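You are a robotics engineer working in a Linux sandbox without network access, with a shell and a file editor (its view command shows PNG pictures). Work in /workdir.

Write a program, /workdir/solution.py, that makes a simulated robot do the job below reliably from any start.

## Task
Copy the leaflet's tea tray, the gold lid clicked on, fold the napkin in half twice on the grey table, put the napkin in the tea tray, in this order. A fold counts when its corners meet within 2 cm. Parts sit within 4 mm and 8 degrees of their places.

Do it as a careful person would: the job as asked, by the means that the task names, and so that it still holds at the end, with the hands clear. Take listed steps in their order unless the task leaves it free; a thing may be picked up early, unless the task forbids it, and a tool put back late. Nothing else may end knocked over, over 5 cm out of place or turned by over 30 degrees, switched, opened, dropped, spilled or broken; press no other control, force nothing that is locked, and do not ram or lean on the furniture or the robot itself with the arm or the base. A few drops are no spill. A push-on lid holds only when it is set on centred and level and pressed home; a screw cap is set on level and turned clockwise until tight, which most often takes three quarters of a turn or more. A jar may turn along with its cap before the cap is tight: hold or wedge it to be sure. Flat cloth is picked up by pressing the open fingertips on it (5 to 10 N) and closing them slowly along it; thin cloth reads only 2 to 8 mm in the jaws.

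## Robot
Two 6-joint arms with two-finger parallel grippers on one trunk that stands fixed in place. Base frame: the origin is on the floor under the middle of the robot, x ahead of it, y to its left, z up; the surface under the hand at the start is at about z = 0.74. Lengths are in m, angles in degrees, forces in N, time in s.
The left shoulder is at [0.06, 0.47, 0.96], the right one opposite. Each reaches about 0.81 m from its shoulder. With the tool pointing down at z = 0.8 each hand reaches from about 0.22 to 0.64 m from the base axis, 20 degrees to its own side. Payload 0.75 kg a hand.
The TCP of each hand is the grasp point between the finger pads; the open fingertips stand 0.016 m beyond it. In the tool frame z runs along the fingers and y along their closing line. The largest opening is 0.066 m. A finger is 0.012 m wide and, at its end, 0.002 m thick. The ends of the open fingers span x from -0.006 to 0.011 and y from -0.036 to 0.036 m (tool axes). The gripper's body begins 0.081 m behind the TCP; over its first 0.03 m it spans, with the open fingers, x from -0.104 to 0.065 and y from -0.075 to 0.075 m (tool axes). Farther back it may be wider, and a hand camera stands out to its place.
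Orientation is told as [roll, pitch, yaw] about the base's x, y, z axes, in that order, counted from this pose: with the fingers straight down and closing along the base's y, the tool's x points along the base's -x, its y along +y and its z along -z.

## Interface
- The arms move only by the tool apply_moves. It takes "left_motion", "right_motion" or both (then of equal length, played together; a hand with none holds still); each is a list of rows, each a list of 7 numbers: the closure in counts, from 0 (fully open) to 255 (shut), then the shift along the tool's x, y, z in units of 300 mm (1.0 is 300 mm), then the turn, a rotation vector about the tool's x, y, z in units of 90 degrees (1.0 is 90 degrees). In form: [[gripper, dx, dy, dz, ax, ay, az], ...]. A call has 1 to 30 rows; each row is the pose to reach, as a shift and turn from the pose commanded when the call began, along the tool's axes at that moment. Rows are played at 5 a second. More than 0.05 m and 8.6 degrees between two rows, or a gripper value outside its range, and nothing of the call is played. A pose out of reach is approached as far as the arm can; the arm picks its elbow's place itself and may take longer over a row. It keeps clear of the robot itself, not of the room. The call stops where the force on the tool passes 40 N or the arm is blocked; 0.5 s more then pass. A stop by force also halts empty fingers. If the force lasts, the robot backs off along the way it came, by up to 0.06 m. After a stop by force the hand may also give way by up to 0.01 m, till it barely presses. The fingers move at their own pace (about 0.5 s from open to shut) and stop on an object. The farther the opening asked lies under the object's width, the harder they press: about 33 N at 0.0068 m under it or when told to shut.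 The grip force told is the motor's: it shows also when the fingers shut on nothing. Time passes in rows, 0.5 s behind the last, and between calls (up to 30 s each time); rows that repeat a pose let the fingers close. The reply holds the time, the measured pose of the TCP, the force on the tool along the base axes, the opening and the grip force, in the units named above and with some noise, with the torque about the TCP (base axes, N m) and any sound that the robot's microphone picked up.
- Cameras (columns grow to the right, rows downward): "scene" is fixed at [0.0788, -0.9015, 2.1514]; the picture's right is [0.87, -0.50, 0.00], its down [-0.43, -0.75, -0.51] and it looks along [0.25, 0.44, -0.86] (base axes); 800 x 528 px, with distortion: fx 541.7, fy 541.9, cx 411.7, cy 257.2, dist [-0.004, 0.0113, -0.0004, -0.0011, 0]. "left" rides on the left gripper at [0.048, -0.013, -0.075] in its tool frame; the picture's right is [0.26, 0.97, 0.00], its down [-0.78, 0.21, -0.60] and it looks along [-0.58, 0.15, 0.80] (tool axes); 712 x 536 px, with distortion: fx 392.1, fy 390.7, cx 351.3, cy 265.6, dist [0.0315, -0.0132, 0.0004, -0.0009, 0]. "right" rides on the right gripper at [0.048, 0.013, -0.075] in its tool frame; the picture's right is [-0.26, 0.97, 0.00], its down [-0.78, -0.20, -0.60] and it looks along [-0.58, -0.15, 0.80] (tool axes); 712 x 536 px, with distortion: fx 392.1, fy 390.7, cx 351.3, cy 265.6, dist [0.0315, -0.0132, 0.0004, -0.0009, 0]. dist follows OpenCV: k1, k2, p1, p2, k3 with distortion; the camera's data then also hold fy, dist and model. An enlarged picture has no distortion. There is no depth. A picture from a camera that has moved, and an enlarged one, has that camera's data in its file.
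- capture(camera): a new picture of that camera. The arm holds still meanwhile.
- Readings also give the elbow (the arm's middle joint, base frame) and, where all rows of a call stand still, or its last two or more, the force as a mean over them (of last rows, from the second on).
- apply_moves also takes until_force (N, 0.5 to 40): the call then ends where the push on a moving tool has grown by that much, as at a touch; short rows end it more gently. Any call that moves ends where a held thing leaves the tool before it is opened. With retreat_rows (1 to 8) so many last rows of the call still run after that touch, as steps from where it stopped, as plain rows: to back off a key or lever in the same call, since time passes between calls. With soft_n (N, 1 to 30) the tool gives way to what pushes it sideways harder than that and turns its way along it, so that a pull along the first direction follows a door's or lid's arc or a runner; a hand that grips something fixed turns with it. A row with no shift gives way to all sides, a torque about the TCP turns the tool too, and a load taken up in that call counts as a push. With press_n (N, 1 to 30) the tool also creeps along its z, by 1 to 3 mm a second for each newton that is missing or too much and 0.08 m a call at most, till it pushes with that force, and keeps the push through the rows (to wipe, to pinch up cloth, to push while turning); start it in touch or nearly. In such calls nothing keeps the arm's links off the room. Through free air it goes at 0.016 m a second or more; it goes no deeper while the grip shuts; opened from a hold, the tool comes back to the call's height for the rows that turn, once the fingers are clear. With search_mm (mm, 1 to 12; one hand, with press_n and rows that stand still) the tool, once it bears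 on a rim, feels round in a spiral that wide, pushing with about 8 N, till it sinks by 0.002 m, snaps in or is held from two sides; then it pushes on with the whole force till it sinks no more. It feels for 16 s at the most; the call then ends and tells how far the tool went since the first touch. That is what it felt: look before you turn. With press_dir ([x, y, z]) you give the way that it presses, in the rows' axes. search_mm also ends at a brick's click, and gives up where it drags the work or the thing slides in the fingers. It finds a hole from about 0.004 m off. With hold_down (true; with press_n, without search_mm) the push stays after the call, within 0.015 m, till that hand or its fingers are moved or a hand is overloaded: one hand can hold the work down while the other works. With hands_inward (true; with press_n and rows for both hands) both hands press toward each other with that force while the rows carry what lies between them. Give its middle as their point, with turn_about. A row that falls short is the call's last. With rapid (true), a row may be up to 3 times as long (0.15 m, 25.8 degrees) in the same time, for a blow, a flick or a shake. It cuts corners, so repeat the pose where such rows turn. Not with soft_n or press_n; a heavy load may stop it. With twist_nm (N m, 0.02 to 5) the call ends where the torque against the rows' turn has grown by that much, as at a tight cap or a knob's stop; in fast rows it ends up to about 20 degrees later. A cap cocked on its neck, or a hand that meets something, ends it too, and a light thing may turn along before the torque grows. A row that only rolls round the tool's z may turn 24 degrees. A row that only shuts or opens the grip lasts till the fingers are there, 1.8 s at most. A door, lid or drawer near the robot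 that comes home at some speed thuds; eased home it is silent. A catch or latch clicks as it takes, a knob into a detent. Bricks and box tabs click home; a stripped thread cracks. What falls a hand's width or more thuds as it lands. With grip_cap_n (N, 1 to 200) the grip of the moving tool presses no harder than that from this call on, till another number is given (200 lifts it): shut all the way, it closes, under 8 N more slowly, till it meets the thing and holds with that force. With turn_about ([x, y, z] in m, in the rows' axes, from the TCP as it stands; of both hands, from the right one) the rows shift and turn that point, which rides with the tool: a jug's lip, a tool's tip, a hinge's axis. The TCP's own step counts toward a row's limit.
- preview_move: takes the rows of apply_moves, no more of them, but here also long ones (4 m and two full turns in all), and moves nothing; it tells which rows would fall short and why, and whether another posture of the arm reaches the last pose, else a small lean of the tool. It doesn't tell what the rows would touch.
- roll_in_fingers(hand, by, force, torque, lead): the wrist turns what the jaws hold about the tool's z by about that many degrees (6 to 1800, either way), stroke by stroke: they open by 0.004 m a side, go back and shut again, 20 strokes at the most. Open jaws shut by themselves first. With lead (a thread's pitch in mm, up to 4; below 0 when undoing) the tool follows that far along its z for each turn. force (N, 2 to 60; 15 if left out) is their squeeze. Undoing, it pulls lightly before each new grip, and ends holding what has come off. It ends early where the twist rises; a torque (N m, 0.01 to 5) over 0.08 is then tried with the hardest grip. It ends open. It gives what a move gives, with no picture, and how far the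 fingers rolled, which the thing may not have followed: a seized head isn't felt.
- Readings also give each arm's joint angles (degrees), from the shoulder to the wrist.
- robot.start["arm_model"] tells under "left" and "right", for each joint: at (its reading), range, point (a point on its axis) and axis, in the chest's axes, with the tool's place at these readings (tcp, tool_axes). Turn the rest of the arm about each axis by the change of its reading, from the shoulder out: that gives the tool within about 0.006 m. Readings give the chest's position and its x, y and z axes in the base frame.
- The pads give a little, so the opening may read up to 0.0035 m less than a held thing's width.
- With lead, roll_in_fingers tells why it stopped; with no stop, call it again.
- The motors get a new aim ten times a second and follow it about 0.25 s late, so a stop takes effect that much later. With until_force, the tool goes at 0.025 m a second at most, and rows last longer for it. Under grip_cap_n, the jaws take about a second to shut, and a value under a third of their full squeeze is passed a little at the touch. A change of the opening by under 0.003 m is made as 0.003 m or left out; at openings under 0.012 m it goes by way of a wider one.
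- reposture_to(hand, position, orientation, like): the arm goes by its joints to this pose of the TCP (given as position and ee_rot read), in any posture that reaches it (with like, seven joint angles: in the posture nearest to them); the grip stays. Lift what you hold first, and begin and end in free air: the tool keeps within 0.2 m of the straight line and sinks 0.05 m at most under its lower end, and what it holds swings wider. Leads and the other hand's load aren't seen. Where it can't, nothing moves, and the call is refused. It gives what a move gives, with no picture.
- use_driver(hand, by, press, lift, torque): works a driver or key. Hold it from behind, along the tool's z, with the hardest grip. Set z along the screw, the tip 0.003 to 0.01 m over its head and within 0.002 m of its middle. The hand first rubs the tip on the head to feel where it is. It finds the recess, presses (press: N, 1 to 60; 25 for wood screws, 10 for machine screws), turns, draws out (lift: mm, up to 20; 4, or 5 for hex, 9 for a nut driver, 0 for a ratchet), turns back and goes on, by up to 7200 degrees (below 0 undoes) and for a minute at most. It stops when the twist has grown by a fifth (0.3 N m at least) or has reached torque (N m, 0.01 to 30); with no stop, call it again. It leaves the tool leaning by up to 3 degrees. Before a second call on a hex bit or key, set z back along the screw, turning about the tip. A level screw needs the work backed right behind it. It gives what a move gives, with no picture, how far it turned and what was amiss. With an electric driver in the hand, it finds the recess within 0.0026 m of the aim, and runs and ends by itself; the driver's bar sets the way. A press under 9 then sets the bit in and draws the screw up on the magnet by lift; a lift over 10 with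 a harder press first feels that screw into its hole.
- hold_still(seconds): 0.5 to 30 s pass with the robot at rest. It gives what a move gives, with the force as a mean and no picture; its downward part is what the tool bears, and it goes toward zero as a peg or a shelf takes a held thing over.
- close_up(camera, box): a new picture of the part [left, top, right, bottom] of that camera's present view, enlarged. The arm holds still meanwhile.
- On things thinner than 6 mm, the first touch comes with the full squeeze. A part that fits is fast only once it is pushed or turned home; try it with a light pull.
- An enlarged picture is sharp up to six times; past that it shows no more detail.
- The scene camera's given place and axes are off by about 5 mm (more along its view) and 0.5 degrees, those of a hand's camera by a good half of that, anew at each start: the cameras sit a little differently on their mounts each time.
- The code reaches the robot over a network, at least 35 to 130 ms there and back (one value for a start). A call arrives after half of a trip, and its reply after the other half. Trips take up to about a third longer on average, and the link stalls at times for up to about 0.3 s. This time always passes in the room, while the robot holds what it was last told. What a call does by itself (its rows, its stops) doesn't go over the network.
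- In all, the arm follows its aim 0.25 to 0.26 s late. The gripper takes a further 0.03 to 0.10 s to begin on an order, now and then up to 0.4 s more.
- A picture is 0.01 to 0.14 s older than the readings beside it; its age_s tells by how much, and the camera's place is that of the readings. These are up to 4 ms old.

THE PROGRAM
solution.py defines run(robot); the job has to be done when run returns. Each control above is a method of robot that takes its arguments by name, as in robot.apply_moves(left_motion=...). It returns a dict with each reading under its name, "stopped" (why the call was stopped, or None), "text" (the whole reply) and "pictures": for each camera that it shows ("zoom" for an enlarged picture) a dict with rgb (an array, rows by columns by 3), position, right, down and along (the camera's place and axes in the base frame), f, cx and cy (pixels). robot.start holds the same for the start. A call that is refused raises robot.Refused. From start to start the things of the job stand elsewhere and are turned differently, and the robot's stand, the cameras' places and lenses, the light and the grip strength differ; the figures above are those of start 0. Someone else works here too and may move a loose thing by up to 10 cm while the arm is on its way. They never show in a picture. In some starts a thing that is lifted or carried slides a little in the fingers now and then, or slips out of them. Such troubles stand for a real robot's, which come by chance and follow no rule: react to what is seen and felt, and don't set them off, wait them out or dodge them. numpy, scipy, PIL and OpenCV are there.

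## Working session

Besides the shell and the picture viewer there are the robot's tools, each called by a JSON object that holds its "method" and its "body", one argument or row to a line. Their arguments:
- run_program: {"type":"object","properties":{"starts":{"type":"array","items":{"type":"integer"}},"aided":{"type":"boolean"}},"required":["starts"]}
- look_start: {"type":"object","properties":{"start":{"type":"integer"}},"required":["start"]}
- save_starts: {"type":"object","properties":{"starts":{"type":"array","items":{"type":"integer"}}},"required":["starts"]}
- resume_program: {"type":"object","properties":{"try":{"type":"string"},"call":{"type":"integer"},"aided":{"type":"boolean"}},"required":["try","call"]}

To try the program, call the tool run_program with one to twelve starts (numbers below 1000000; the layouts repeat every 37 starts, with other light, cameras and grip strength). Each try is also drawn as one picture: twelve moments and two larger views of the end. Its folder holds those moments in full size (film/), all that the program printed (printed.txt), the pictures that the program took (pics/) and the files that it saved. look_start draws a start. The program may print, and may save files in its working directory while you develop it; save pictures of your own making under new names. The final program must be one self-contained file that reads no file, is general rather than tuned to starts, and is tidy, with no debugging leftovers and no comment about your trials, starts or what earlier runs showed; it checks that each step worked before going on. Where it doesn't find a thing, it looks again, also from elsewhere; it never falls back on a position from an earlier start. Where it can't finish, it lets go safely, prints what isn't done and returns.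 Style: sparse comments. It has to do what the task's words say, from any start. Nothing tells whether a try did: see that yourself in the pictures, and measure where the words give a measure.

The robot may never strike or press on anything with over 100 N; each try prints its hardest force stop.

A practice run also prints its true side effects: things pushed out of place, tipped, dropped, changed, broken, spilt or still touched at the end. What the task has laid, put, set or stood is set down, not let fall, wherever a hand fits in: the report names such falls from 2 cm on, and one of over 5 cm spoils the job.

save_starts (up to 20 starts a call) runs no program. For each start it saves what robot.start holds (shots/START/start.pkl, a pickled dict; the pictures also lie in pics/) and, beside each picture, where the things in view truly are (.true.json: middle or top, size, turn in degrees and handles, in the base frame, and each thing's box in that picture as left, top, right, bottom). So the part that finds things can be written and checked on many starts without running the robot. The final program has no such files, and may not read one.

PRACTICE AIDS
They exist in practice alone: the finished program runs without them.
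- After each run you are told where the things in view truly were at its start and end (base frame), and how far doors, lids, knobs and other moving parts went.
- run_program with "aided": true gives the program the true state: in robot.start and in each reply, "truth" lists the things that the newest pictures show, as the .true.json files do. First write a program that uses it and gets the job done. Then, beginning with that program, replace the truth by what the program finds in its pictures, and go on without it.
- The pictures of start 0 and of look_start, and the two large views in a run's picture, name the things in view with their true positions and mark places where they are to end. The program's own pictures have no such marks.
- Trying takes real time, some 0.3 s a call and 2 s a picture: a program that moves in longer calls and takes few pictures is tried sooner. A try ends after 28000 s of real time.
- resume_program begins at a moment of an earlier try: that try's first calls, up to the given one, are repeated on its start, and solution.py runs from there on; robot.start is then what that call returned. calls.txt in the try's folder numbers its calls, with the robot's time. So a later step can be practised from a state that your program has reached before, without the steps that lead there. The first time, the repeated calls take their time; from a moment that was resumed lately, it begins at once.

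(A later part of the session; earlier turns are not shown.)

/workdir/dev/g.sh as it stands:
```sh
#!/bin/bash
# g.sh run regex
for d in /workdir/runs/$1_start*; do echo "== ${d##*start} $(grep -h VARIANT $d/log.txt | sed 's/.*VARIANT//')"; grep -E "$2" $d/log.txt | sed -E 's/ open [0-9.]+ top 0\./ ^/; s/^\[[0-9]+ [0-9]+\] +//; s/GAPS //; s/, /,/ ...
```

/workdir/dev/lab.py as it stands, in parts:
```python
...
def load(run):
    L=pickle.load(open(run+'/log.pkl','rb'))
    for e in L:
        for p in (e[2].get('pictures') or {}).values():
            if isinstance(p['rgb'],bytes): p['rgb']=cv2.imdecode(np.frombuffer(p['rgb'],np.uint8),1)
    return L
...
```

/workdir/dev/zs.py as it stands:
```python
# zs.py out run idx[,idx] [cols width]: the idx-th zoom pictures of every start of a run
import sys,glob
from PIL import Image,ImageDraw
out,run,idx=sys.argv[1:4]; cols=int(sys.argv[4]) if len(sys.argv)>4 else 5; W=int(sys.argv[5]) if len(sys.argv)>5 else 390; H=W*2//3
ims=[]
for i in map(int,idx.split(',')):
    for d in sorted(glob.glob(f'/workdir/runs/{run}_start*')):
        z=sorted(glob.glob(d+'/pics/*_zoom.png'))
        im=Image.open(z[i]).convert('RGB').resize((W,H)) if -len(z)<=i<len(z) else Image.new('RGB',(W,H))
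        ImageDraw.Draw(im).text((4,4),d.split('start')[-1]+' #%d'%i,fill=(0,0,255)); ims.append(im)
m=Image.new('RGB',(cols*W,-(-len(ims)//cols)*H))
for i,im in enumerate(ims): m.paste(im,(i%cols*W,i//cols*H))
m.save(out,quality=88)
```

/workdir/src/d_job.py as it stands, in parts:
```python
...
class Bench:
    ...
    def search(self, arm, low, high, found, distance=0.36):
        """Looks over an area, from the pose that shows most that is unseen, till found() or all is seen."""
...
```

{"method": "run_program", "body": {
  "starts": [12,49,86,123,160,197,234,271,308,345],
  "aided": true
}}

```text
start 12: the program ran to its end; ended at 276 s after 145 calls; force stops 0; side effects: none; picture: runs/030_start12/film.png
truly, at the start (base frame, m): small tea cup middle [0.302, 0.528, 0.767], turned -171.0 degrees; small tea cup middle [0.642, 0.343, 0.767], turned 64.0 degrees; honey pot middle [0.728, 0.306, 0.777], turned -121.0 degrees; honey pot lid middle [0.284, 0.393, 0.754], turned 155.0 degrees; tea caddy middle [0.428, 0.483, 0.773], turned 168.0 degrees; tea strainer middle [0.464, 0.576, 0.754], turned -94.0 degrees; caddy lid middle [0.5, 0.399, 0.748], turned -68.0 degrees; napkin middle [0.458, 0.088, 0.74], its own corners [[0.283, 0.267, 0.741], [0.283, -0.077, 0.741], [0.624, -0.084, 0.741], [0.625, 0.26, 0.741]], 100% lying open; grey table top [0.585, 0.06, 0.74], turned -90.0 degrees; tea tray top [0.396, -0.285, 0.746], turned -90.0 degrees; tea tray middle [0.44, -0.285, 0.749], turned -90.0 degrees
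truly, at the end (base frame, m): small tea cup middle [0.302, 0.528, 0.767], turned -171.0 degrees; small tea cup middle [0.642, 0.343, 0.767], turned 64.0 degrees; honey pot middle [0.728, 0.306, 0.777], turned -121.0 degrees; honey pot lid middle [0.284, 0.393, 0.754], turned 155.0 degrees; tea caddy middle [0.428, 0.483, 0.773], turned 168.0 degrees; tea strainer middle [0.464, 0.576, 0.754], turned -94.0 degrees; caddy lid middle [0.5, 0.399, 0.748], turned -68.0 degrees; napkin middle [0.386, -0.28, 0.75], its own corners [[0.47, -0.205, 0.747], [0.457, -0.187, 0.756], [0.436, -0.185, 0.763], [0.452, -0.186, 0.747]], 27% lying open; grey table top [0.585, 0.06, 0.74], turned -90.0 degrees; tea tray top [0.392, -0.295, 0.746], turned -90.0 degrees; tea tray middle [0.436, -0.295, 0.749], turned -90.0 degrees

start 49: the program ran to its end; ended at 233 s after 123 calls; force stops 1, the hardest at 40 N; side effects: tea napkin is still touched; picture: runs/030_start49/film.png
truly, at the start (base frame, m): small tea cup middle [0.302, 0.528, 0.767], turned -171.0 degrees; small tea cup middle [0.642, 0.343, 0.767], turned 64.0 degrees; honey pot middle [0.728, 0.306, 0.777], turned -121.0 degrees; honey pot lid middle [0.284, 0.393, 0.754], turned 155.0 degrees; tea caddy middle [0.428, 0.483, 0.773], turned 168.0 degrees; tea strainer middle [0.464, 0.576, 0.754], turned -94.0 degrees; caddy lid middle [0.5, 0.399, 0.748], turned -68.0 degrees; napkin middle [0.458, 0.088, 0.74], its own corners [[0.283, 0.267, 0.741], [0.283, -0.077, 0.741], [0.624, -0.084, 0.741], [0.625, 0.26, 0.741]], 100% lying open; grey table top [0.585, 0.06, 0.74], turned -90.0 degrees; tea tray top [0.396, -0.285, 0.746], turned -90.0 degrees; tea tray middle [0.44, -0.285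, 0.749], turned -90.0 degrees
truly, at the end (base frame, m): small tea cup middle [0.302, 0.528, 0.767], turned -171.0 degrees; small tea cup middle [0.642, 0.343, 0.767], turned 64.0 degrees; honey pot middle [0.728, 0.306, 0.777], turned -121.0 degrees; honey pot lid middle [0.284, 0.393, 0.754], turned 155.0 degrees; tea caddy middle [0.428, 0.483, 0.773], turned 168.0 degrees; tea strainer middle [0.464, 0.576, 0.754], turned -94.0 degrees; caddy lid middle [0.5, 0.399, 0.748], turned -68.0 degrees; napkin middle [0.524, 0.088, 0.743], its own corners [[0.573, 0.2, 0.742], [0.569, 0.193, 0.748], [0.554, 0.19, 0.745], [0.564, 0.191, 0.741]], 27% lying open; grey table top [0.585, 0.06, 0.74], turned -90.0 degrees; tea tray top [0.375, -0.329, 0.746], turned -91.0 degrees; tea tray middle [0.419, -0.329, 0.749], turned -91.0 degrees; tea tray leaflet middle [0.783, -0.22, 0.873], turned -79.0 degrees
~~~~^^^^^^^^^^^^^^^^^^^^^^^^^^^^^^^^^^^^^^^^^^^^^^^^^^^^^^^^^^^^
  File "solution.py", line 1470, in spin
    a.open_to(0); P,ax=pose(0,.035)[a]; b.travel(a,(P-ax@PINCH,ax)); a.resync()
                                        ~~~~~~~~^^^^^^^^^^^^^^^^^^^
  File "solution.py", line 760, in travel
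    raise Trouble(f"the {arm.side} arm was stopped on its way: {reply['stopped']}")
<run_path>.Trouble: the right arm was stopped on its way: stopped in row 14 (right hand): the force on the tool passed its limit at 40 N (the readings are from after the stop); the commanded pose is now the measured one

start 86: the program ran to its end; ended at 276 s after 148 calls; force stops 0; side effects: none; picture: runs/030_start86/film.png
truly, at the start (base frame, m): small tea cup middle [0.302, 0.528, 0.767], turned -171.0 degrees; small tea cup middle [0.642, 0.343, 0.767], turned 64.0 degrees; honey pot middle [0.728, 0.306, 0.777], turned -121.0 degrees; honey pot lid middle [0.284, 0.393, 0.754], turned 155.0 degrees; tea caddy middle [0.428, 0.484, 0.773], turned 168.0 degrees; tea strainer middle [0.464, 0.576, 0.754], turned -94.0 degrees; caddy lid middle [0.5, 0.4, 0.748], turned -68.0 degrees; napkin middle [0.458, 0.088, 0.74], its own corners [[0.283, 0.267, 0.741], [0.283, -0.076, 0.741], [0.624, -0.083, 0.741], [0.624, 0.26, 0.741]], 100% lying open; grey table top [0.585, 0.06, 0.74], turned -90.0 degrees; tea tray top [0.397, -0.285, 0.746], turned -90.0 degrees; tea tray middle [0.44, -0.285, 0.749], turned -90.0 degrees
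truly, at the end (base frame, m): small tea cup middle [0.302, 0.528, 0.767], turned -171.0 degrees; small tea cup middle [0.642, 0.343, 0.767], turned 64.0 degrees; honey pot middle [0.728, 0.306, 0.777], turned -121.0 degrees; honey pot lid middle [0.284, 0.393, 0.754], turned 155.0 degrees; tea caddy middle [0.428, 0.484, 0.773], turned 168.0 degrees; tea strainer middle [0.464, 0.576, 0.754], turned -94.0 degrees; caddy lid middle [0.5, 0.4, 0.748], turned -68.0 degrees; napkin middle [0.394, -0.253, 0.754], its own corners [[0.38, -0.118, 0.751], [0.475, -0.176, 0.751], [0.408, -0.196, 0.751], [0.369, -0.128, 0.754]], 30% lying open; grey table top [0.585, 0.06, 0.74], turned -90.0 degrees; tea tray top [0.389, -0.306, 0.746], turned -91.0 degrees; tea tray middle [0.432, -0.307, 0.749], turned -91.0 degrees

start 123: the program ran to its end; ended at 267 s after 146 calls; force stops 0; side effects: none; picture: runs/030_start123/film.png
truly, at the start (base frame, m): small tea cup middle [0.302, 0.528, 0.767], turned -171.0 degrees; small tea cup middle [0.642, 0.343, 0.767], turned 64.0 degrees; honey pot middle [0.728, 0.306, 0.777], turned -121.0 degrees; honey pot lid middle [0.284, 0.393, 0.754], turned 155.0 degrees; tea caddy middle [0.428, 0.483, 0.773], turned 168.0 degrees; tea strainer middle [0.464, 0.576, 0.754], turned -94.0 degrees; caddy lid middle [0.5, 0.399, 0.748], turned -68.0 degrees; napkin middle [0.458, 0.088, 0.74], its own corners [[0.283, 0.267, 0.741], [0.283, -0.077, 0.741], [0.624, -0.084, 0.741], [0.625, 0.26, 0.741]], 100% lying open; grey table top [0.585, 0.06, 0.74], turned -90.0 degrees; tea tray top [0.396, -0.285, 0.746], turned -90.0 degrees; tea tray middle [0.44, -0.285, 0.749], turned -90.0 degrees
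truly, at the end (base frame, m): small tea cup middle [0.302, 0.528, 0.767], turned -171.0 degrees; small tea cup middle [0.642, 0.343, 0.767], turned 64.0 degrees; honey pot middle [0.728, 0.306, 0.777], turned -121.0 degrees; honey pot lid middle [0.284, 0.393, 0.754], turned 155.0 degrees; tea caddy middle [0.428, 0.483, 0.773], turned 168.0 degrees; tea strainer middle [0.464, 0.576, 0.754], turned -94.0 degrees; caddy lid middle [0.5, 0.399, 0.748], turned -68.0 degrees; napkin middle [0.393, -0.297, 0.753], its own corners [[0.471, -0.22, 0.762], [0.467, -0.208, 0.768], [0.462, -0.207, 0.768], [0.467, -0.223, 0.747]], 26% lying open; grey table top [0.585, 0.06, 0.74], turned -90.0 degrees; tea tray top [0.349, -0.349, 0.746], turned -94.0 degrees; tea tray middle [0.393, -0.352, 0.749], turned -94.0 degrees

start 160: the program ran to its end; ended at 284 s after 150 calls; force stops 0; side effects: none; picture: runs/030_start160/film.png
truly, at the start (base frame, m): small tea cup middle [0.302, 0.528, 0.767], turned -171.0 degrees; small tea cup middle [0.642, 0.343, 0.767], turned 64.0 degrees; honey pot middle [0.728, 0.306, 0.777], turned -121.0 degrees; honey pot lid middle [0.284, 0.393, 0.754], turned 155.0 degrees; tea caddy middle [0.428, 0.484, 0.773], turned 168.0 degrees; tea strainer middle [0.464, 0.576, 0.754], turned -94.0 degrees; caddy lid middle [0.5, 0.4, 0.748], turned -68.0 degrees; napkin middle [0.458, 0.088, 0.74], its own corners [[0.283, 0.267, 0.741], [0.283, -0.076, 0.741], [0.624, -0.083, 0.741], [0.624, 0.26, 0.741]], 100% lying open; grey table top [0.585, 0.06, 0.74], turned -90.0 degrees; tea tray top [0.397, -0.285, 0.746], turned -90.0 degrees; tea tray middle [0.44, -0.285, 0.749], turned -90.0 degrees
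truly, at the end (base frame, m): small tea cup middle [0.302, 0.528, 0.767], turned -171.0 degrees; small tea cup middle [0.642, 0.343, 0.767], turned 64.0 degrees; honey pot middle [0.728, 0.306, 0.777], turned -121.0 degrees; honey pot lid middle [0.284, 0.393, 0.754], turned 155.0 degrees; tea caddy middle [0.428, 0.484, 0.773], turned 168.0 degrees; tea strainer middle [0.464, 0.576, 0.754], turned -94.0 degrees; caddy lid middle [0.5, 0.4, 0.748], turned -68.0 degrees; napkin middle [0.451, 0.101, 0.743], its own corners [[0.557, 0.151, 0.742], [0.554, 0.155, 0.748], [0.546, 0.157, 0.749], [0.547, 0.15, 0.741]], 28% lying open; grey table top [0.585, 0.06, 0.74], turned -90.0 degrees; tea tray top [0.388, -0.309, 0.746], turned -92.0 degrees; tea tray middle [0.431, -0.311, 0.749], turned -92.0 degrees

start 197: the program ran to its end; ended at 271 s after 147 calls; force stops 0; side effects: none; picture: runs/030_start197/film.png
truly, at the start (base frame, m): small tea cup middle [0.302, 0.528, 0.767], turned -171.0 degrees; small tea cup middle [0.642, 0.343, 0.767], turned 64.0 degrees; honey pot middle [0.728, 0.306, 0.777], turned -121.0 degrees; honey pot lid middle [0.284, 0.393, 0.754], turned 155.0 degrees; tea caddy middle [0.428, 0.484, 0.773], turned 168.0 degrees; tea strainer middle [0.464, 0.576, 0.754], turned -94.0 degrees; caddy lid middle [0.5, 0.4, 0.748], turned -68.0 degrees; napkin middle [0.458, 0.088, 0.74], its own corners [[0.283, 0.267, 0.741], [0.283, -0.076, 0.741], [0.624, -0.083, 0.741], [0.624, 0.26, 0.741]], 100% lying open; grey table top [0.585, 0.06, 0.74], turned -90.0 degrees; tea tray top [0.397, -0.285, 0.746], turned -90.0 degrees; tea tray middle [0.44, -0.285, 0.749], turned -90.0 degrees
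truly, at the end (base frame, m): small tea cup middle [0.302, 0.528, 0.767], turned -171.0 degrees; small tea cup middle [0.642, 0.343, 0.767], turned 64.0 degrees; honey pot middle [0.728, 0.306, 0.777], turned -121.0 degrees; honey pot lid middle [0.284, 0.393, 0.754], turned 155.0 degrees; tea caddy middle [0.428, 0.484, 0.773], turned 168.0 degrees; tea strainer middle [0.464, 0.576, 0.754], turned -94.0 degrees; caddy lid middle [0.5, 0.4, 0.748], turned -68.0 degrees; napkin middle [0.385, -0.247, 0.753], its own corners [[0.382, -0.096, 0.741], [0.46, -0.19, 0.758], [0.312, -0.303, 0.747], [0.38, -0.103, 0.741]], 33% lying open; grey table top [0.585, 0.06, 0.74], turned -90.0 degrees; tea tray top [0.393, -0.293, 0.746], turned -91.0 degrees; tea tray middle [0.437, -0.294, 0.749], turned -91.0 degrees

start 234: the program ran to its end; ended at 274 s after 156 calls; force stops 0; side effects: none; picture: runs/030_start234/film.png
truly, at the start (base frame, m): small tea cup middle [0.302, 0.528, 0.767], turned -171.0 degrees; small tea cup middle [0.642, 0.343, 0.767], turned 64.0 degrees; honey pot middle [0.728, 0.306, 0.777], turned -121.0 degrees; honey pot lid middle [0.284, 0.393, 0.754], turned 155.0 degrees; tea caddy middle [0.428, 0.483, 0.773], turned 168.0 degrees; tea strainer middle [0.464, 0.576, 0.754], turned -94.0 degrees; caddy lid middle [0.5, 0.399, 0.748], turned -68.0 degrees; napkin middle [0.458, 0.088, 0.74], its own corners [[0.283, 0.267, 0.741], [0.283, -0.077, 0.741], [0.624, -0.084, 0.741], [0.625, 0.26, 0.741]], 100% lying open; grey table top [0.585, 0.06, 0.74], turned -90.0 degrees; tea tray top [0.396, -0.285, 0.746], turned -90.0 degrees; tea tray middle [0.44, -0.285, 0.749], turned -90.0 degrees
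truly, at the end (base frame, m): small tea cup middle [0.302, 0.528, 0.767], turned -171.0 degrees; small tea cup middle [0.642, 0.343, 0.767], turned 64.0 degrees; honey pot middle [0.728, 0.306, 0.777], turned -121.0 degrees; honey pot lid middle [0.284, 0.393, 0.754], turned 155.0 degrees; tea caddy middle [0.428, 0.483, 0.773], turned 168.0 degrees; caddy lid middle [0.5, 0.399, 0.748], turned -68.0 degrees; napkin middle [0.393, -0.296, 0.751], its own corners [[0.484, -0.232, 0.748], [0.489, -0.227, 0.763], [0.485, -0.223, 0.758], [0.47, -0.234, 0.746]], 27% lying open; grey table top [0.585, 0.06, 0.74], turned -90.0 degrees; tea tray top [0.371, -0.328, 0.746], turned -93.0 degrees; tea tray middle [0.415, -0.33, 0.749], turned -93.0 degrees

start 271: the program ran to its end; ended at 270 s after 141 calls; force stops 0; side effects: none; picture: runs/030_start271/film.png
truly, at the start (base frame, m): small tea cup middle [0.302, 0.528, 0.767], turned -171.0 degrees; small tea cup middle [0.642, 0.343, 0.767], turned 64.0 degrees; honey pot middle [0.728, 0.306, 0.777], turned -121.0 degrees; honey pot lid middle [0.284, 0.393, 0.754], turned 155.0 degrees; tea caddy middle [0.428, 0.483, 0.773], turned 168.0 degrees; tea strainer middle [0.464, 0.576, 0.754], turned -94.0 degrees; caddy lid middle [0.5, 0.399, 0.748], turned -68.0 degrees; napkin middle [0.458, 0.088, 0.74], its own corners [[0.283, 0.267, 0.741], [0.283, -0.077, 0.741], [0.624, -0.084, 0.741], [0.625, 0.26, 0.741]], 100% lying open; grey table top [0.585, 0.06, 0.74], turned -90.0 degrees; tea tray top [0.396, -0.285, 0.746], turned -90.0 degrees; tea tray middle [0.44, -0.285, 0.749], turned -90.0 degrees
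truly, at the end (base frame, m): small tea cup middle [0.302, 0.528, 0.767], turned -171.0 degrees; small tea cup middle [0.642, 0.343, 0.767], turned 64.0 degrees; honey pot middle [0.728, 0.306, 0.777], turned -121.0 degrees; honey pot lid middle [0.284, 0.393, 0.754], turned 155.0 degrees; tea caddy middle [0.428, 0.483, 0.773], turned 168.0 degrees; tea strainer middle [0.464, 0.576, 0.754], turned -94.0 degrees; caddy lid middle [0.5, 0.399, 0.748], turned -68.0 degrees; napkin middle [0.391, -0.3, 0.753], its own corners [[0.328, -0.207, 0.748], [0.309, -0.21, 0.753], [0.307, -0.23, 0.747], [0.331, -0.213, 0.747]], 25% lying open; grey table top [0.585, 0.06, 0.74], turned -90.0 degrees; tea tray top [0.385, -0.308, 0.746], turned -91.0 degrees; tea tray middle [0.428, -0.309, 0.749], turned -91.0 degrees

start 308: the program ran to its end; ended at 287 s after 159 calls; force stops 0; side effects: none; picture: runs/030_start308/film.png
truly, at the start (base frame, m): small tea cup middle [0.302, 0.528, 0.767], turned -171.0 degrees; small tea cup middle [0.642, 0.343, 0.767], turned 64.0 degrees; honey pot middle [0.728, 0.306, 0.777], turned -121.0 degrees; tea caddy middle [0.428, 0.483, 0.773], turned 168.0 degrees; tea strainer middle [0.464, 0.576, 0.754], turned -94.0 degrees; caddy lid middle [0.5, 0.399, 0.748], turned -68.0 degrees; napkin middle [0.458, 0.088, 0.74], its own corners [[0.283, 0.267, 0.741], [0.283, -0.077, 0.741], [0.624, -0.084, 0.741], [0.625, 0.26, 0.741]], 100% lying open; grey table top [0.585, 0.06, 0.74], turned -90.0 degrees; tea tray top [0.396, -0.285, 0.746], turned -90.0 degrees
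truly, at the end (base frame, m): small tea cup middle [0.302, 0.528, 0.767], turned -171.0 degrees; small tea cup middle [0.642, 0.343, 0.767], turned 64.0 degrees; honey pot middle [0.728, 0.306, 0.777], turned -121.0 degrees; honey pot lid middle [0.284, 0.393, 0.754], turned 155.0 degrees; tea caddy middle [0.428, 0.483, 0.773], turned 168.0 degrees; tea strainer middle [0.464, 0.576, 0.754], turned -94.0 degrees; caddy lid middle [0.5, 0.399, 0.748], turned -68.0 degrees; napkin middle [0.376, -0.25, 0.754], its own corners [[0.469, -0.221, 0.747], [0.407, -0.108, 0.752], [0.36, -0.116, 0.747], [0.456, -0.228, 0.747]], 30% lying open; grey table top [0.585, 0.06, 0.74], turned -90.0 degrees; tea tray top [0.381, -0.315, 0.746], turned -92.0 degrees; tea tray middle [0.424, -0.317, 0.749], turned -92.0 degrees

start 345: the program ran to its end; ended at 287 s after 151 calls; force stops 0; side effects: none; picture: runs/030_start345/film.png
truly, at the start (base frame, m): small tea cup middle [0.302, 0.528, 0.767], turned -171.0 degrees; small tea cup middle [0.642, 0.343, 0.767], turned 64.0 degrees; honey pot middle [0.728, 0.306, 0.777], turned -121.0 degrees; honey pot lid middle [0.284, 0.393, 0.754], turned 155.0 degrees; tea caddy middle [0.428, 0.483, 0.773], turned 168.0 degrees; tea strainer middle [0.464, 0.576, 0.754], turned -94.0 degrees; caddy lid middle [0.5, 0.399, 0.748], turned -68.0 degrees; napkin middle [0.458, 0.088, 0.74], its own corners [[0.283, 0.267, 0.741], [0.283, -0.077, 0.741], [0.624, -0.084, 0.741], [0.625, 0.26, 0.741]], 100% lying open; grey table top [0.585, 0.06, 0.74], turned -90.0 degrees; tea tray top [0.396, -0.285, 0.746], turned -90.0 degrees
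truly, at the end (base frame, m): small tea cup middle [0.302, 0.528, 0.767], turned -171.0 degrees; small tea cup middle [0.642, 0.343, 0.767], turned 64.0 degrees; honey pot middle [0.728, 0.306, 0.777], turned -121.0 degrees; honey pot lid middle [0.284, 0.393, 0.754], turned 155.0 degrees; tea caddy middle [0.428, 0.483, 0.773], turned 168.0 degrees; tea strainer middle [0.464, 0.576, 0.754], turned -94.0 degrees; caddy lid middle [0.5, 0.399, 0.748], turned -68.0 degrees; napkin middle [0.432, 0.108, 0.744], its own corners [[0.547, 0.147, 0.742], [0.546, 0.148, 0.749], [0.42, 0.186, 0.746], [0.536, 0.147, 0.741]], 28% lying open; grey table top [0.585, 0.06, 0.74], turned -90.0 degrees; tea tray top [0.39, -0.302, 0.746], turned -90.0 degrees; tea tray middle [0.433, -0.302, 0.749], turned -90.0 degrees
```

```bash
cd /workdir && dev/g.sh 030 "FOLD 1|SPUN|pressed (l|r).*seen|shut|2 pinched|rel|2 laid|2 free|spread|FOLD 2" 150
```

```text
== 12  e 0.0035 F 7 sweep 0.03 FS 6
FOLD 1 [[2,-8,-1],[5,-9,0],[-7,-343,-1],[-4,-344,0]] ^755
SPUN [[-8,-3,-1],[-8,-8,0],[-338,-48,-1],[-338,-53,0]] ^755
pressed right A at 4.8 seen 3 drift 0.1 z 2.4 roll 0.3
pressed left A at 4.7 seen 4.2 drift 0.2 z 2.7 roll 0.3
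shut right B moved [-2.  2.] op 0.0043
shut left B moved [-1. -1.] op 0.0043
2 pinched [[-8,-3,-1],[3,-6,-6],[-280,-47,13],[-269,-50,8]] ^77
rel [[-5,21,10],[-1,14,4]] [0.0032,0.0026]
2 laid [[-11,-3,0],[3,-6,-6],[-80,-8,26],[-66,-11,20]] ^782
2 free [[-11,-3,0],[-57,-14,-5],[-17,8,14],[-63,-3,9]] ^777
spread A moved [[-6,4,-0],[-5,-6,-0]] a pose was out of reach
spread 1 [[-11,-4,-1],[-20,-3,10],[-13,9,8],[-22,10,19]] ^772
spread A moved [[-1,-1,0],[1,-2,-0]] a pose was out of reach
spread 2 [[-11,-3,-1],[-21,2,6],[-11,11,10],[-21,16,17]] ^762
FOLD 2 [[-11,-3,-1],[-24,11,4],[-15,23,7],[-28,37,12]] ^762
SPUN 2 [[-12,-1,-1],[-22,12,5],[-10,26,7],[-20,39,13]] ^761
== 123  e 0.0035 F 10 sweep 0.03 FS 6
FOLD 1 [[9,-7,0],[6,-6,0],[-15,-344,0],[-18,-343,0]] ^755
SPUN [[-6,-8,0],[-6,-7,0],[-343,-1,0],[-343,0,0]] ^755
pressed right A at 5.7 seen 3 drift 0 z 2.5 roll 0.5
pressed left A at 4.6 seen 4.2 drift 0.2 z 2.2 roll 0.5
shut right B moved [-2.  3.] op 0.0109
shut left B moved [-2. -3.] op 0.0113
2 pinched [[-6,-7,0],[-11,-5,-2],[-291,-2,2],[-296,0,0]] ^766
rel [[-6,17,5],[-11,13,-22]] [0.0097,0.0029]
2 laid [[-6,-8,0],[-11,-6,-22],[-69,4,26],[-74,6,4]] ^783
2 free [[-6,-8,0],[-65,-9,1],[-10,5,15],[-69,4,16]] ^784
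spread A moved [[-11,11,0],[-5,-5,0]] None
spread 1 [[-3,-10,-1],[-27,-26,16],[-9,7,11],[-33,-9,28]] ^791
spread A moved [[-7,6,1],[-5,-4,0]] None
spread 2 [[-1,-10,-1],[-10,-14,13],[-11,8,10],[-20,4,24]] ^777
FOLD 2 [[4,-11,-1],[-6,-6,13],[-14,7,9],[-24,12,23]] ^764
SPUN 2 [[-2,-12,-1],[-13,-4,11],[-15,12,9],[-26,20,21]] ^762
== 160  e 0.002 F 7 sweep 0.03 FS 3
FOLD 1 [[3,-9,-1],[6,-9,-1],[-1,-344,0],[2,-344,0]] ^756
SPUN [[-8,-3,-1],[-9,-8,-1],[-339,-37,0],[-340,-42,0]] ^755
pressed right A at 6.8 seen 3 drift 1.2 z 2.2 roll 0.1
pressed left A at 3.8 seen 1.8 drift 0.6 z 2.6 roll 0.4
shut right B moved [ 2. -1.] op 0.0104
shut left B moved [-0.  1.] op 0.0025
2 pinched [[-8,-3,-1],[4,-2,-12],[-282,-38,11],[-270,-37,0]] ^77
rel [[-6,21,10],[-2,18,-3]] [0.0094,0.0025]
2 laid [[-9,-3,-1],[4,-3,-12],[-72,-8,24],[-59,-8,13]] ^783
2 free [[-9,-5,-1],[-35,-6,-9],[-26,-3,20],[-52,-4,12]] ^763
spread A moved [[-8,6,0],[-5,-4,-0]] None
spread 1 [[-9,-6,-1],[-39,-13,7],[-7,0,11],[-37,-7,19]] ^774
spread A moved [[-2,1,-0],[3,-2,0]] a pose was out of reach
spread 2 [[-6,-9,-1],[-5,-6,-1],[-3,2,6],[-2,5,6]] ^767
FOLD 2 [[-3,-10,-1],[-6,-7,0],[-4,-1,6],[-7,2,7]] ^761
SPUN 2 [[-11,-2,-1],[-8,2,0],[-3,3,6],[0,7,7]] ^761
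== 197  e 0.002 F 7 sweep 0 FS 6
FOLD 1 [[5,-9,-1],[4,-8,-1],[-10,-344,0],[-11,-343,0]] ^755
SPUN [[-8,-4,-1],[-8,-6,-1],[-339,-46,0],[-339,-48,0]] ^755
pressed right A at 4.7 seen 3 drift 0.3 z 2.8 roll 0
pressed left A at 3.2 seen 2.2 drift -0 z 2.4 roll 0.3
shut right B moved [-2.  4.] op 0.0065
shut left B moved [-1. -3.] op 0.0118
2 pinched [[-8,-5,-1],[-3,-9,-5],[-296,-51,4],[-291,-55,0]] ^762
rel [[-11,18,-4],[-100,-98,-76]] [0.004,0.0118]
2 laid [[-8,-6,-1],[-106,-126,-7],[-69,-15,7],[-167,-135,1]] ^779
2 free [[-8,-7,-1],[-108,-128,-9],[-69,-13,8],[-169,-134,0]] ^774
spread A moved [[-6,5,-0],[-7,-6,-0]] None
spread 1 [[-8,-8,-1],[-105,-147,-21],[-44,-12,30],[-141,-151,10]] ^777
spread A moved [[-1,-1,-0],[3,-1,-0]] a pose was out of reach
spread 2 [[-2,-5,-8],[-119,-166,2],[-9,7,7],[-126,-154,17]] ^776
FOLD 2 [[-2,-11,-1],[-42,-204,7],[-15,-1,9],[-55,-194,17]] ^777
SPUN 2 [[-9,-4,0],[-195,-110,5],[-10,11,10],[-196,-95,15]] ^78
== 234  e 0.002 F 7 sweep 0.03 FS 6
FOLD 1 [[8,-8,0],[7,-9,0],[-10,-343,0],[-11,-344,0]] ^756
SPUN [[-8,-7,0],[-8,-9,0],[-341,-26,0],[-341,-28,0]] ^757
pressed right A at 5.6 seen 5 drift 0.2 z 2.7 roll 0.2
pressed left A at 3.4 seen 3.8 drift 0.2 z 2.5 roll 0.3
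pressed left A at 1.4 seen 2.2 drift 0 z 2.5 roll 0.4
shut right B moved [0. 2.] op 0.0026
shut left B moved [ 1. -1.] op 0.0024
2 pinched [[-9,-7,0],[4,-4,-12],[-282,-30,14],[-269,-27,2]] ^772
rel [[-3,21,10],[1,18,-2]] [0.0026,0.0024]
2 laid [[-10,-8,0],[4,-4,-13],[-65,-8,32],[-51,-4,19]] ^79
2 free [[-10,-8,0],[-3,-3,-5],[-39,-4,30],[-32,1,25]] ^771
spread A moved [[-8,8,-0],[-6,-5,0]] None
spread 1 [[-8,-10,-1],[-7,-3,1],[3,-2,13],[4,5,15]] ^76
spread A moved [[-2,3,-0],[1,-1,0]] a pose was out of reach
spread 2 [[-1,-13,-1],[-14,0,1],[9,5,1],[-4,18,3]] ^761
FOLD 2 [[7,-14,-1],[-11,-6,3],[2,10,5],[-16,18,9]] ^759
SPUN 2 [[-4,-14,-1],[-13,2,2],[9,6,6],[0,22,9]] ^76
== 271  e 0.002 F 7 sweep 0.03 FS 3
FOLD 1 [[6,-7,0],[6,-9,0],[-14,-342,0],[-14,-344,0]] ^755
SPUN [[-7,-5,0],[-8,-8,0],[-339,-32,0],[-340,-35,0]] ^755
pressed right A at 5.6 seen 3 drift 0.4 z 2.4 roll 0.2
pressed left A at 4.2 seen 1 drift 0.3 z 2.3 roll 0.5
shut right B moved [-2. -0.] op 0.0025
shut left B moved [-1. -0.] op 0.005
2 pinched [[-7,-5,0],[1,-3,-13],[-284,-33,15],[-276,-31,2]] ^772
rel [[-3,23,13],[-0,21,-2]] [0.0025,0.0022]
2 laid [[-8,-6,0],[3,-2,-15],[-69,-2,29],[-58,2,14]] ^786
2 free [[-8,-6,0],[-31,-7,-1],[-13,10,15],[-36,9,14]] ^776
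spread A moved [[-7,5,0],[-3,-4,-0]] a pose was out of reach
spread 1 [[-8,-7,-1],[-8,-5,1],[-15,10,14],[-15,12,16]] ^777
spread A moved [[-5,-0,0],[3,-1,0]] a pose was out of reach
spread 2 [[-6,-10,-1],[-4,-6,6],[-11,12,8],[-9,16,15]] ^777
FOLD 2 [[-9,-11,-1],[0,-10,1],[-8,18,4],[1,19,6]] ^765
SPUN 2 [[3,-14,-1],[8,-9,2],[-19,4,4],[-14,9,7]] ^759
== 308  e 0.0035 F 10 sweep 0 FS 6
FOLD 1 [[6,-8,0],[5,-9,0],[-14,-343,0],[-15,-344,0]] ^755
SPUN [[-8,-5,-1],[-8,-7,0],[-341,-30,-1],[-341,-32,0]] ^755
pressed right A at 6 seen 3.4 drift -0 z 2.6 roll 0.3
pressed left A at 6.7 seen 5.8 drift 0 z 2.5 roll 0.4
pressed left A at 1.9 seen -0.4 drift 0.5 z 2.2 roll 0.2
pressed left A at 6.8 seen 5.8 drift -0 z 2.2 roll 0.3
shut right B moved [3. 4.] op 0.0029
shut left B moved [-2. -2.] op 0.0022
2 pinched [[-8,-5,-1],[-13,-4,-15],[-282,-32,14],[-287,-31,0]] ^773
rel [[-4,23,10],[-12,20,-16]] [0.0029,0.0022]
2 laid [[-8,-6,0],[-10,-4,-24],[-76,-11,27],[-78,-9,3]] ^785
2 free [[-8,-6,0],[-45,-8,-19],[-35,-3,24],[-72,-5,5]] ^765
spread A moved [[-6,4,-0],[-7,-4,-0]] None
spread 1 [[-8,-7,0],[-65,-15,-8],[-12,-1,15],[-69,-9,7]] ^774
spread A moved [[-4,1,-0],[1,-3,-0]] a pose was out of reach
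spread 2 [[-8,-7,0],[-53,-9,-13],[-11,1,15],[-56,-1,2]] ^778
FOLD 2 [[-11,-8,0],[-58,0,-3],[-53,86,11],[-100,94,8]] ^77
SPUN 2 [[-13,-5,0],[-60,13,-9],[-27,98,11],[-74,116,2]] ^768
== 345  e 0.002 F 10 sweep 0.03 FS 3
FOLD 1 [[3,-7,-1],[2,-8,0],[-6,-343,-1],[-7,-344,0]] ^756
SPUN [[-7,-3,-1],[-7,-4,0],[-339,-48,-1],[-339,-49,0]] ^756
pressed right A at 4.5 seen 3 drift 0.1 z 2.3 roll 0
pressed left A at 2.9 seen 3 drift 0.1 z 2.5 roll 0.4
shut right B moved [-1.  3.] op 0.0112
shut left B moved [ 0. -1.] op 0.0121
2 pinched [[-7,-3,-1],[-12,-4,-2],[-291,-41,1],[-296,-42,0]] ^767
rel [[-14,18,-3],[-23,1,-60]] [0.0099,0.0116]
2 laid [[-9,-5,-1],[-48,-21,-7],[-76,-12,10],[-115,-28,4]] ^775
2 free [[-9,-5,-1],[-60,-21,-2],[-61,-15,5],[-112,-31,4]] ^768
spread A moved [[-8,5,0],[-2,-4,-1]] a pose was out of reach
spread 1 [[-8,-7,-1],[-114,-47,0],[-3,-6,14],[-109,-46,15]] ^774
spread A moved [[-1,-1,-0],[2,-1,-0]] a pose was out of reach
spread 2 [[-8,-7,-1],[-120,-54,-4],[-1,-1,10],[-113,-48,7]] ^776
FOLD 2 [[-6,-11,-1],[-94,-94,-2],[-1,0,7],[-89,-83,6]] ^776
SPUN 2 [[-12,1,-1],[-126,40,-2],[-1,1,7],[-115,40,6]] ^776
== 49  e 0.002 F 10 sweep 0.03 FS 6
FOLD 1 [[4,-9,-1],[5,-9,-1],[-10,-343,0],[-9,-343,0]] ^755
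SPUN [[-10,-3,-1],[-9,-7,-1],[-339,-46,0],[-338,-50,0]] ^756
pressed right A at 5.7 seen -1.4 drift -0.2 z 1.8 roll 0.1
pressed left A at 2.8 seen 2.2 drift -0 z 2.2 roll -0
pressed right A at 10.2 seen -0.2 drift 0.2 z 2 roll 0.2
pressed right A at 13.6 seen -0.2 drift 0.1 z 1.7 roll 0
shut right B moved [-5.  3.] op 0.0044
shut left B moved [-3. -2.] op 0.0062
2 pinched [[-10,-3,-1],[6,0,-8],[-290,-51,10],[-274,-48,3]] ^767
rel [[-4,22,6],[1,20,-3]] [0.0024,0.0029]
2 laid [[-11,-6,0],[5,-2,-10],[-71,-13,23],[-55,-9,13]] ^781
2 free [[-11,-5,0],[-19,-6,-10],[-46,-9,23],[-54,-10,13]] ^764
spread A moved [[-7,1,-0],[-2,-5,0]] a pose was out of reach
spread 1 [[-11,-6,-1],[-13,-3,2],[-5,-9,6],[-7,-6,9]] ^768
spread A moved [[-1,-1,0],[2,-0,0]] a pose was out of reach
spread 2 [[-10,-6,-1],[-16,1,-3],[-5,-5,6],[-11,2,4]] ^758
FOLD 2 [[-8,-10,-1],[-14,-4,-3],[-4,-8,6],[-10,-2,4]] ^759
== 86  e 0.0035 F 10 sweep 0.03 FS 3
FOLD 1 [[5,-8,0],[0,-9,-1],[-1,-343,1],[-6,-344,0]] ^755
SPUN [[-10,-3,-1],[-9,-4,-1],[-341,-33,0],[-340,-34,0]] ^755
pressed right A at 4.4 seen 3 drift 0.2 z 2.2 roll 0.1
pressed left A at 5.4 seen 4.2 drift 0.1 z 2.4 roll 0.3
shut right B moved [1. 0.] op 0.0024
shut left B moved [-3. -1.] op 0.002
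2 pinched [[-10,-3,0],[-15,-6,-9],[-283,-31,9],[-288,-34,0]] ^771
rel [[-5,23,5],[-15,17,-18]] [0.0027,0.002]
2 laid [[-12,-5,0],[-11,-6,-20],[-69,-5,23],[-68,-6,3]] ^791
2 free [[-13,-5,-1],[-22,-14,-1],[-38,-8,16],[-47,-17,16]] ^813
spread A moved [[-8,4,-5],[-6,-5,-0]] None
spread 1 [[-8,-9,-1],[-41,-26,-19],[8,-4,24],[-25,-21,6]] ^77
spread A moved [[-3,1,0],[1,-2,-0]] a pose was out of reach
spread 2 [[-8,-10,0],[-34,-30,1],[25,4,11],[-1,-16,12]] ^769
FOLD 2 [[-4,-13,0],[-26,-15,12],[24,12,10],[2,10,22]] ^781
SPUN 2 [[-14,-4,-1],[-31,13,11],[22,-14,10],[5,3,22]] ^783
```

```bash
cd /workdir && python dev/zs.py dev/n042.jpg 030 1,2,3 6 300; grep -E "out of reach|no tilt|stopped" runs/030_start*/log.txt | cut -c1-140 | awk -F: '{c[$1]++; if(c[$1]<3) print}'
```

```text
runs/030_start12/log.txt:[96 185]    call 96 SHORT right hand out of reach, approached as far as the arm can: row 7 (row 7: joint 2 at its e
runs/030_start12/log.txt:[96 185]   spread A moved [[-6.0, 4.0, -0.0], [-5.0, -6.0, -0.0]] a pose was out of reach
runs/030_start123/log.txt:[128 240]    out of reach right [493.  33. 769.] 0.595 [50. 68. 33. -4. 59. 18.]
runs/030_start123/log.txt:[128 240]    out of reach right [493.  32. 767.] 0.595 [50. 69. 33. -4. 59. 18.]
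runs/030_start160/log.txt:[101 198]    out of reach right [544. -40. 768.] 0.587 [ 31.  69.  40.  45.  61. -87.]
runs/030_start160/log.txt:[107 205]    call 107 SHORT right hand out of reach, approached as far as the arm can: row 3 (row 3: joint 2 at it
runs/030_start197/log.txt:[100 185]    out of reach right [533. -28. 771.] 0.586 [ 32.  68.  41.  45.  61. -87.]
runs/030_start197/log.txt:[100 185]    out of reach right [533. -28. 764.] 0.586 [ 32.  69.  40.  45.  61. -87.]
runs/030_start234/log.txt:[88 160]    call 88 STOPPED stopped in row 12 (left hand): the held thing left the tool; the commanded pose is now
runs/030_start234/log.txt:[89 161]    call 89 STOPPED stopped in row 4 (right hand): the held thing left the tool; the commanded pose is now
runs/030_start271/log.txt:[93 185]    call 93 SHORT right hand out of reach, approached as far as the arm can: row 9 (row 9: joint 2 at its 
runs/030_start271/log.txt:[93 185]   spread A moved [[-7.0, 5.0, 0.0], [-3.0, -4.0, -0.0]] a pose was out of reach
runs/030_start308/log.txt:[92 170]    call 92 STOPPED stopped in row 12 (right hand): the held thing left the tool; the commanded pose is no
runs/030_start308/log.txt:[93 172]    call 93 STOPPED stopped in row 3 (left hand): the held thing left the tool; the commanded pose is now 
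runs/030_start345/log.txt:[102 200]    call 102 SHORT right hand out of reach, approached as far as the arm can: row 10 (row 10: joint 2 at 
runs/030_start345/log.txt:[102 200]   spread A moved [[-8.0, 5.0, 0.0], [-2.0, -4.0, -1.0]] a pose was out of reach
runs/030_start49/log.txt:[108 204]    call 108 SHORT right hand out of reach, approached as far as the arm can: row 10 (row 10: joint 2 at i
runs/030_start49/log.txt:[108 204]   spread A moved [[-7.0, 1.0, -0.0], [-2.0, -5.0, 0.0]] a pose was out of reach
runs/030_start86/log.txt:[81 154]    call 81 STOPPED stopped in row 13 (left hand): the held thing left the tool; the commanded pose is now 
runs/030_start86/log.txt:[99 185]    out of reach right [551. -45. 768.] 0.587 [ 30.  69.  40.  45.  61. -87.]
```

View /workdir/dev/n042.jpg

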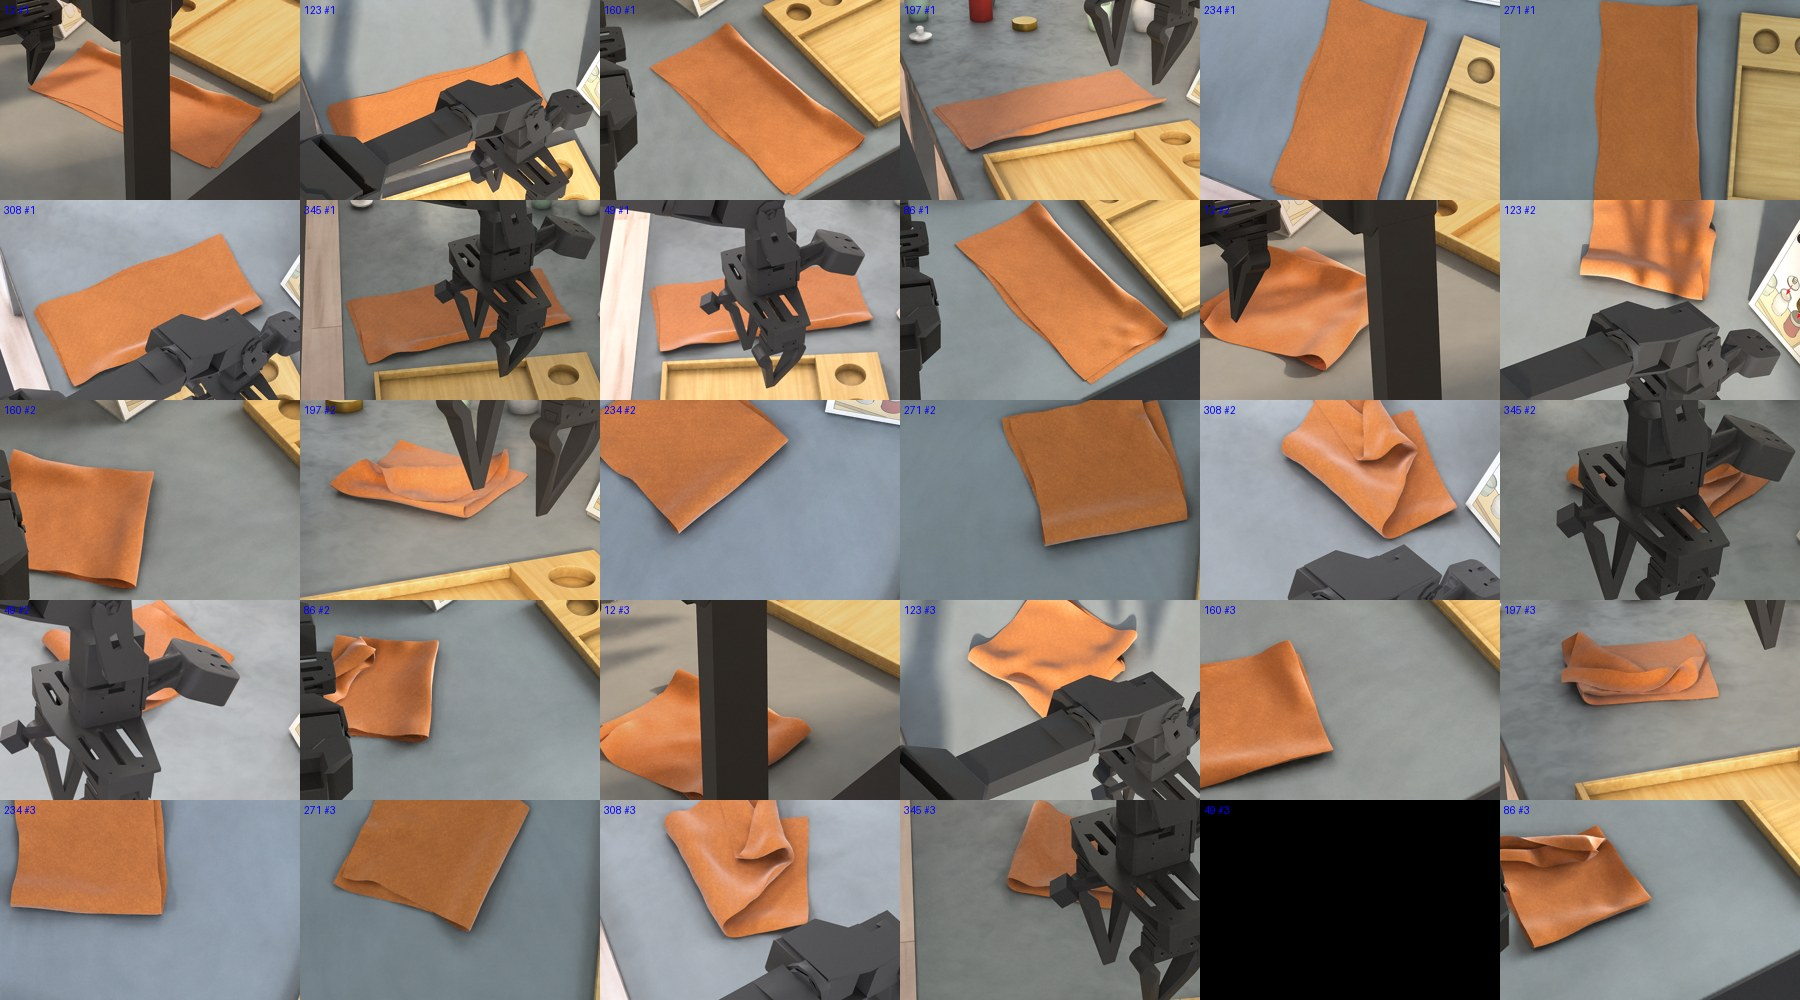

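```bash
cd /workdir && cat > dev/pt.py <<'E'
import sys,pickle,re,subprocess
# pt.py out cols width crop RUN starts "from-tag" count [cams]: the pictures from the log line with that tag on
out,cols,w,crop,run,starts,tag,count=sys.argv[1:9]; cams=sys.argv[9] if len(sys.argv)>9 else 'lrz'; spec=[]
for s in starts.split(','):
    n=[int(l[1:].split()[0]) for l in open(f'/workdir/runs/{run}_start{s}/log.txt') if re.search(tag,l)]
    if not n: continue
    L=pickle.load(open(f'/workdir/runs/{run}_start{s}/log.pkl','rb'))
    ns=[d['n'] for name,kw,d,l in L if name in('capture','close_up') and d.get('n',0)>=n[0] and any(c[0] in cams for c in d['pictures'])][:int(count)]
    spec.append(f'{run}_{s}:'+','.join(map(str,ns)))
subprocess.run(['python','/workdir/dev/pk.py',out,cols,w,crop]+spec)
E
python dev/pt.py dev/n043.jpg 7 280 - 030 12,160,234,271,49,308,86 "2 laid" 7 l
```

```text
49
```

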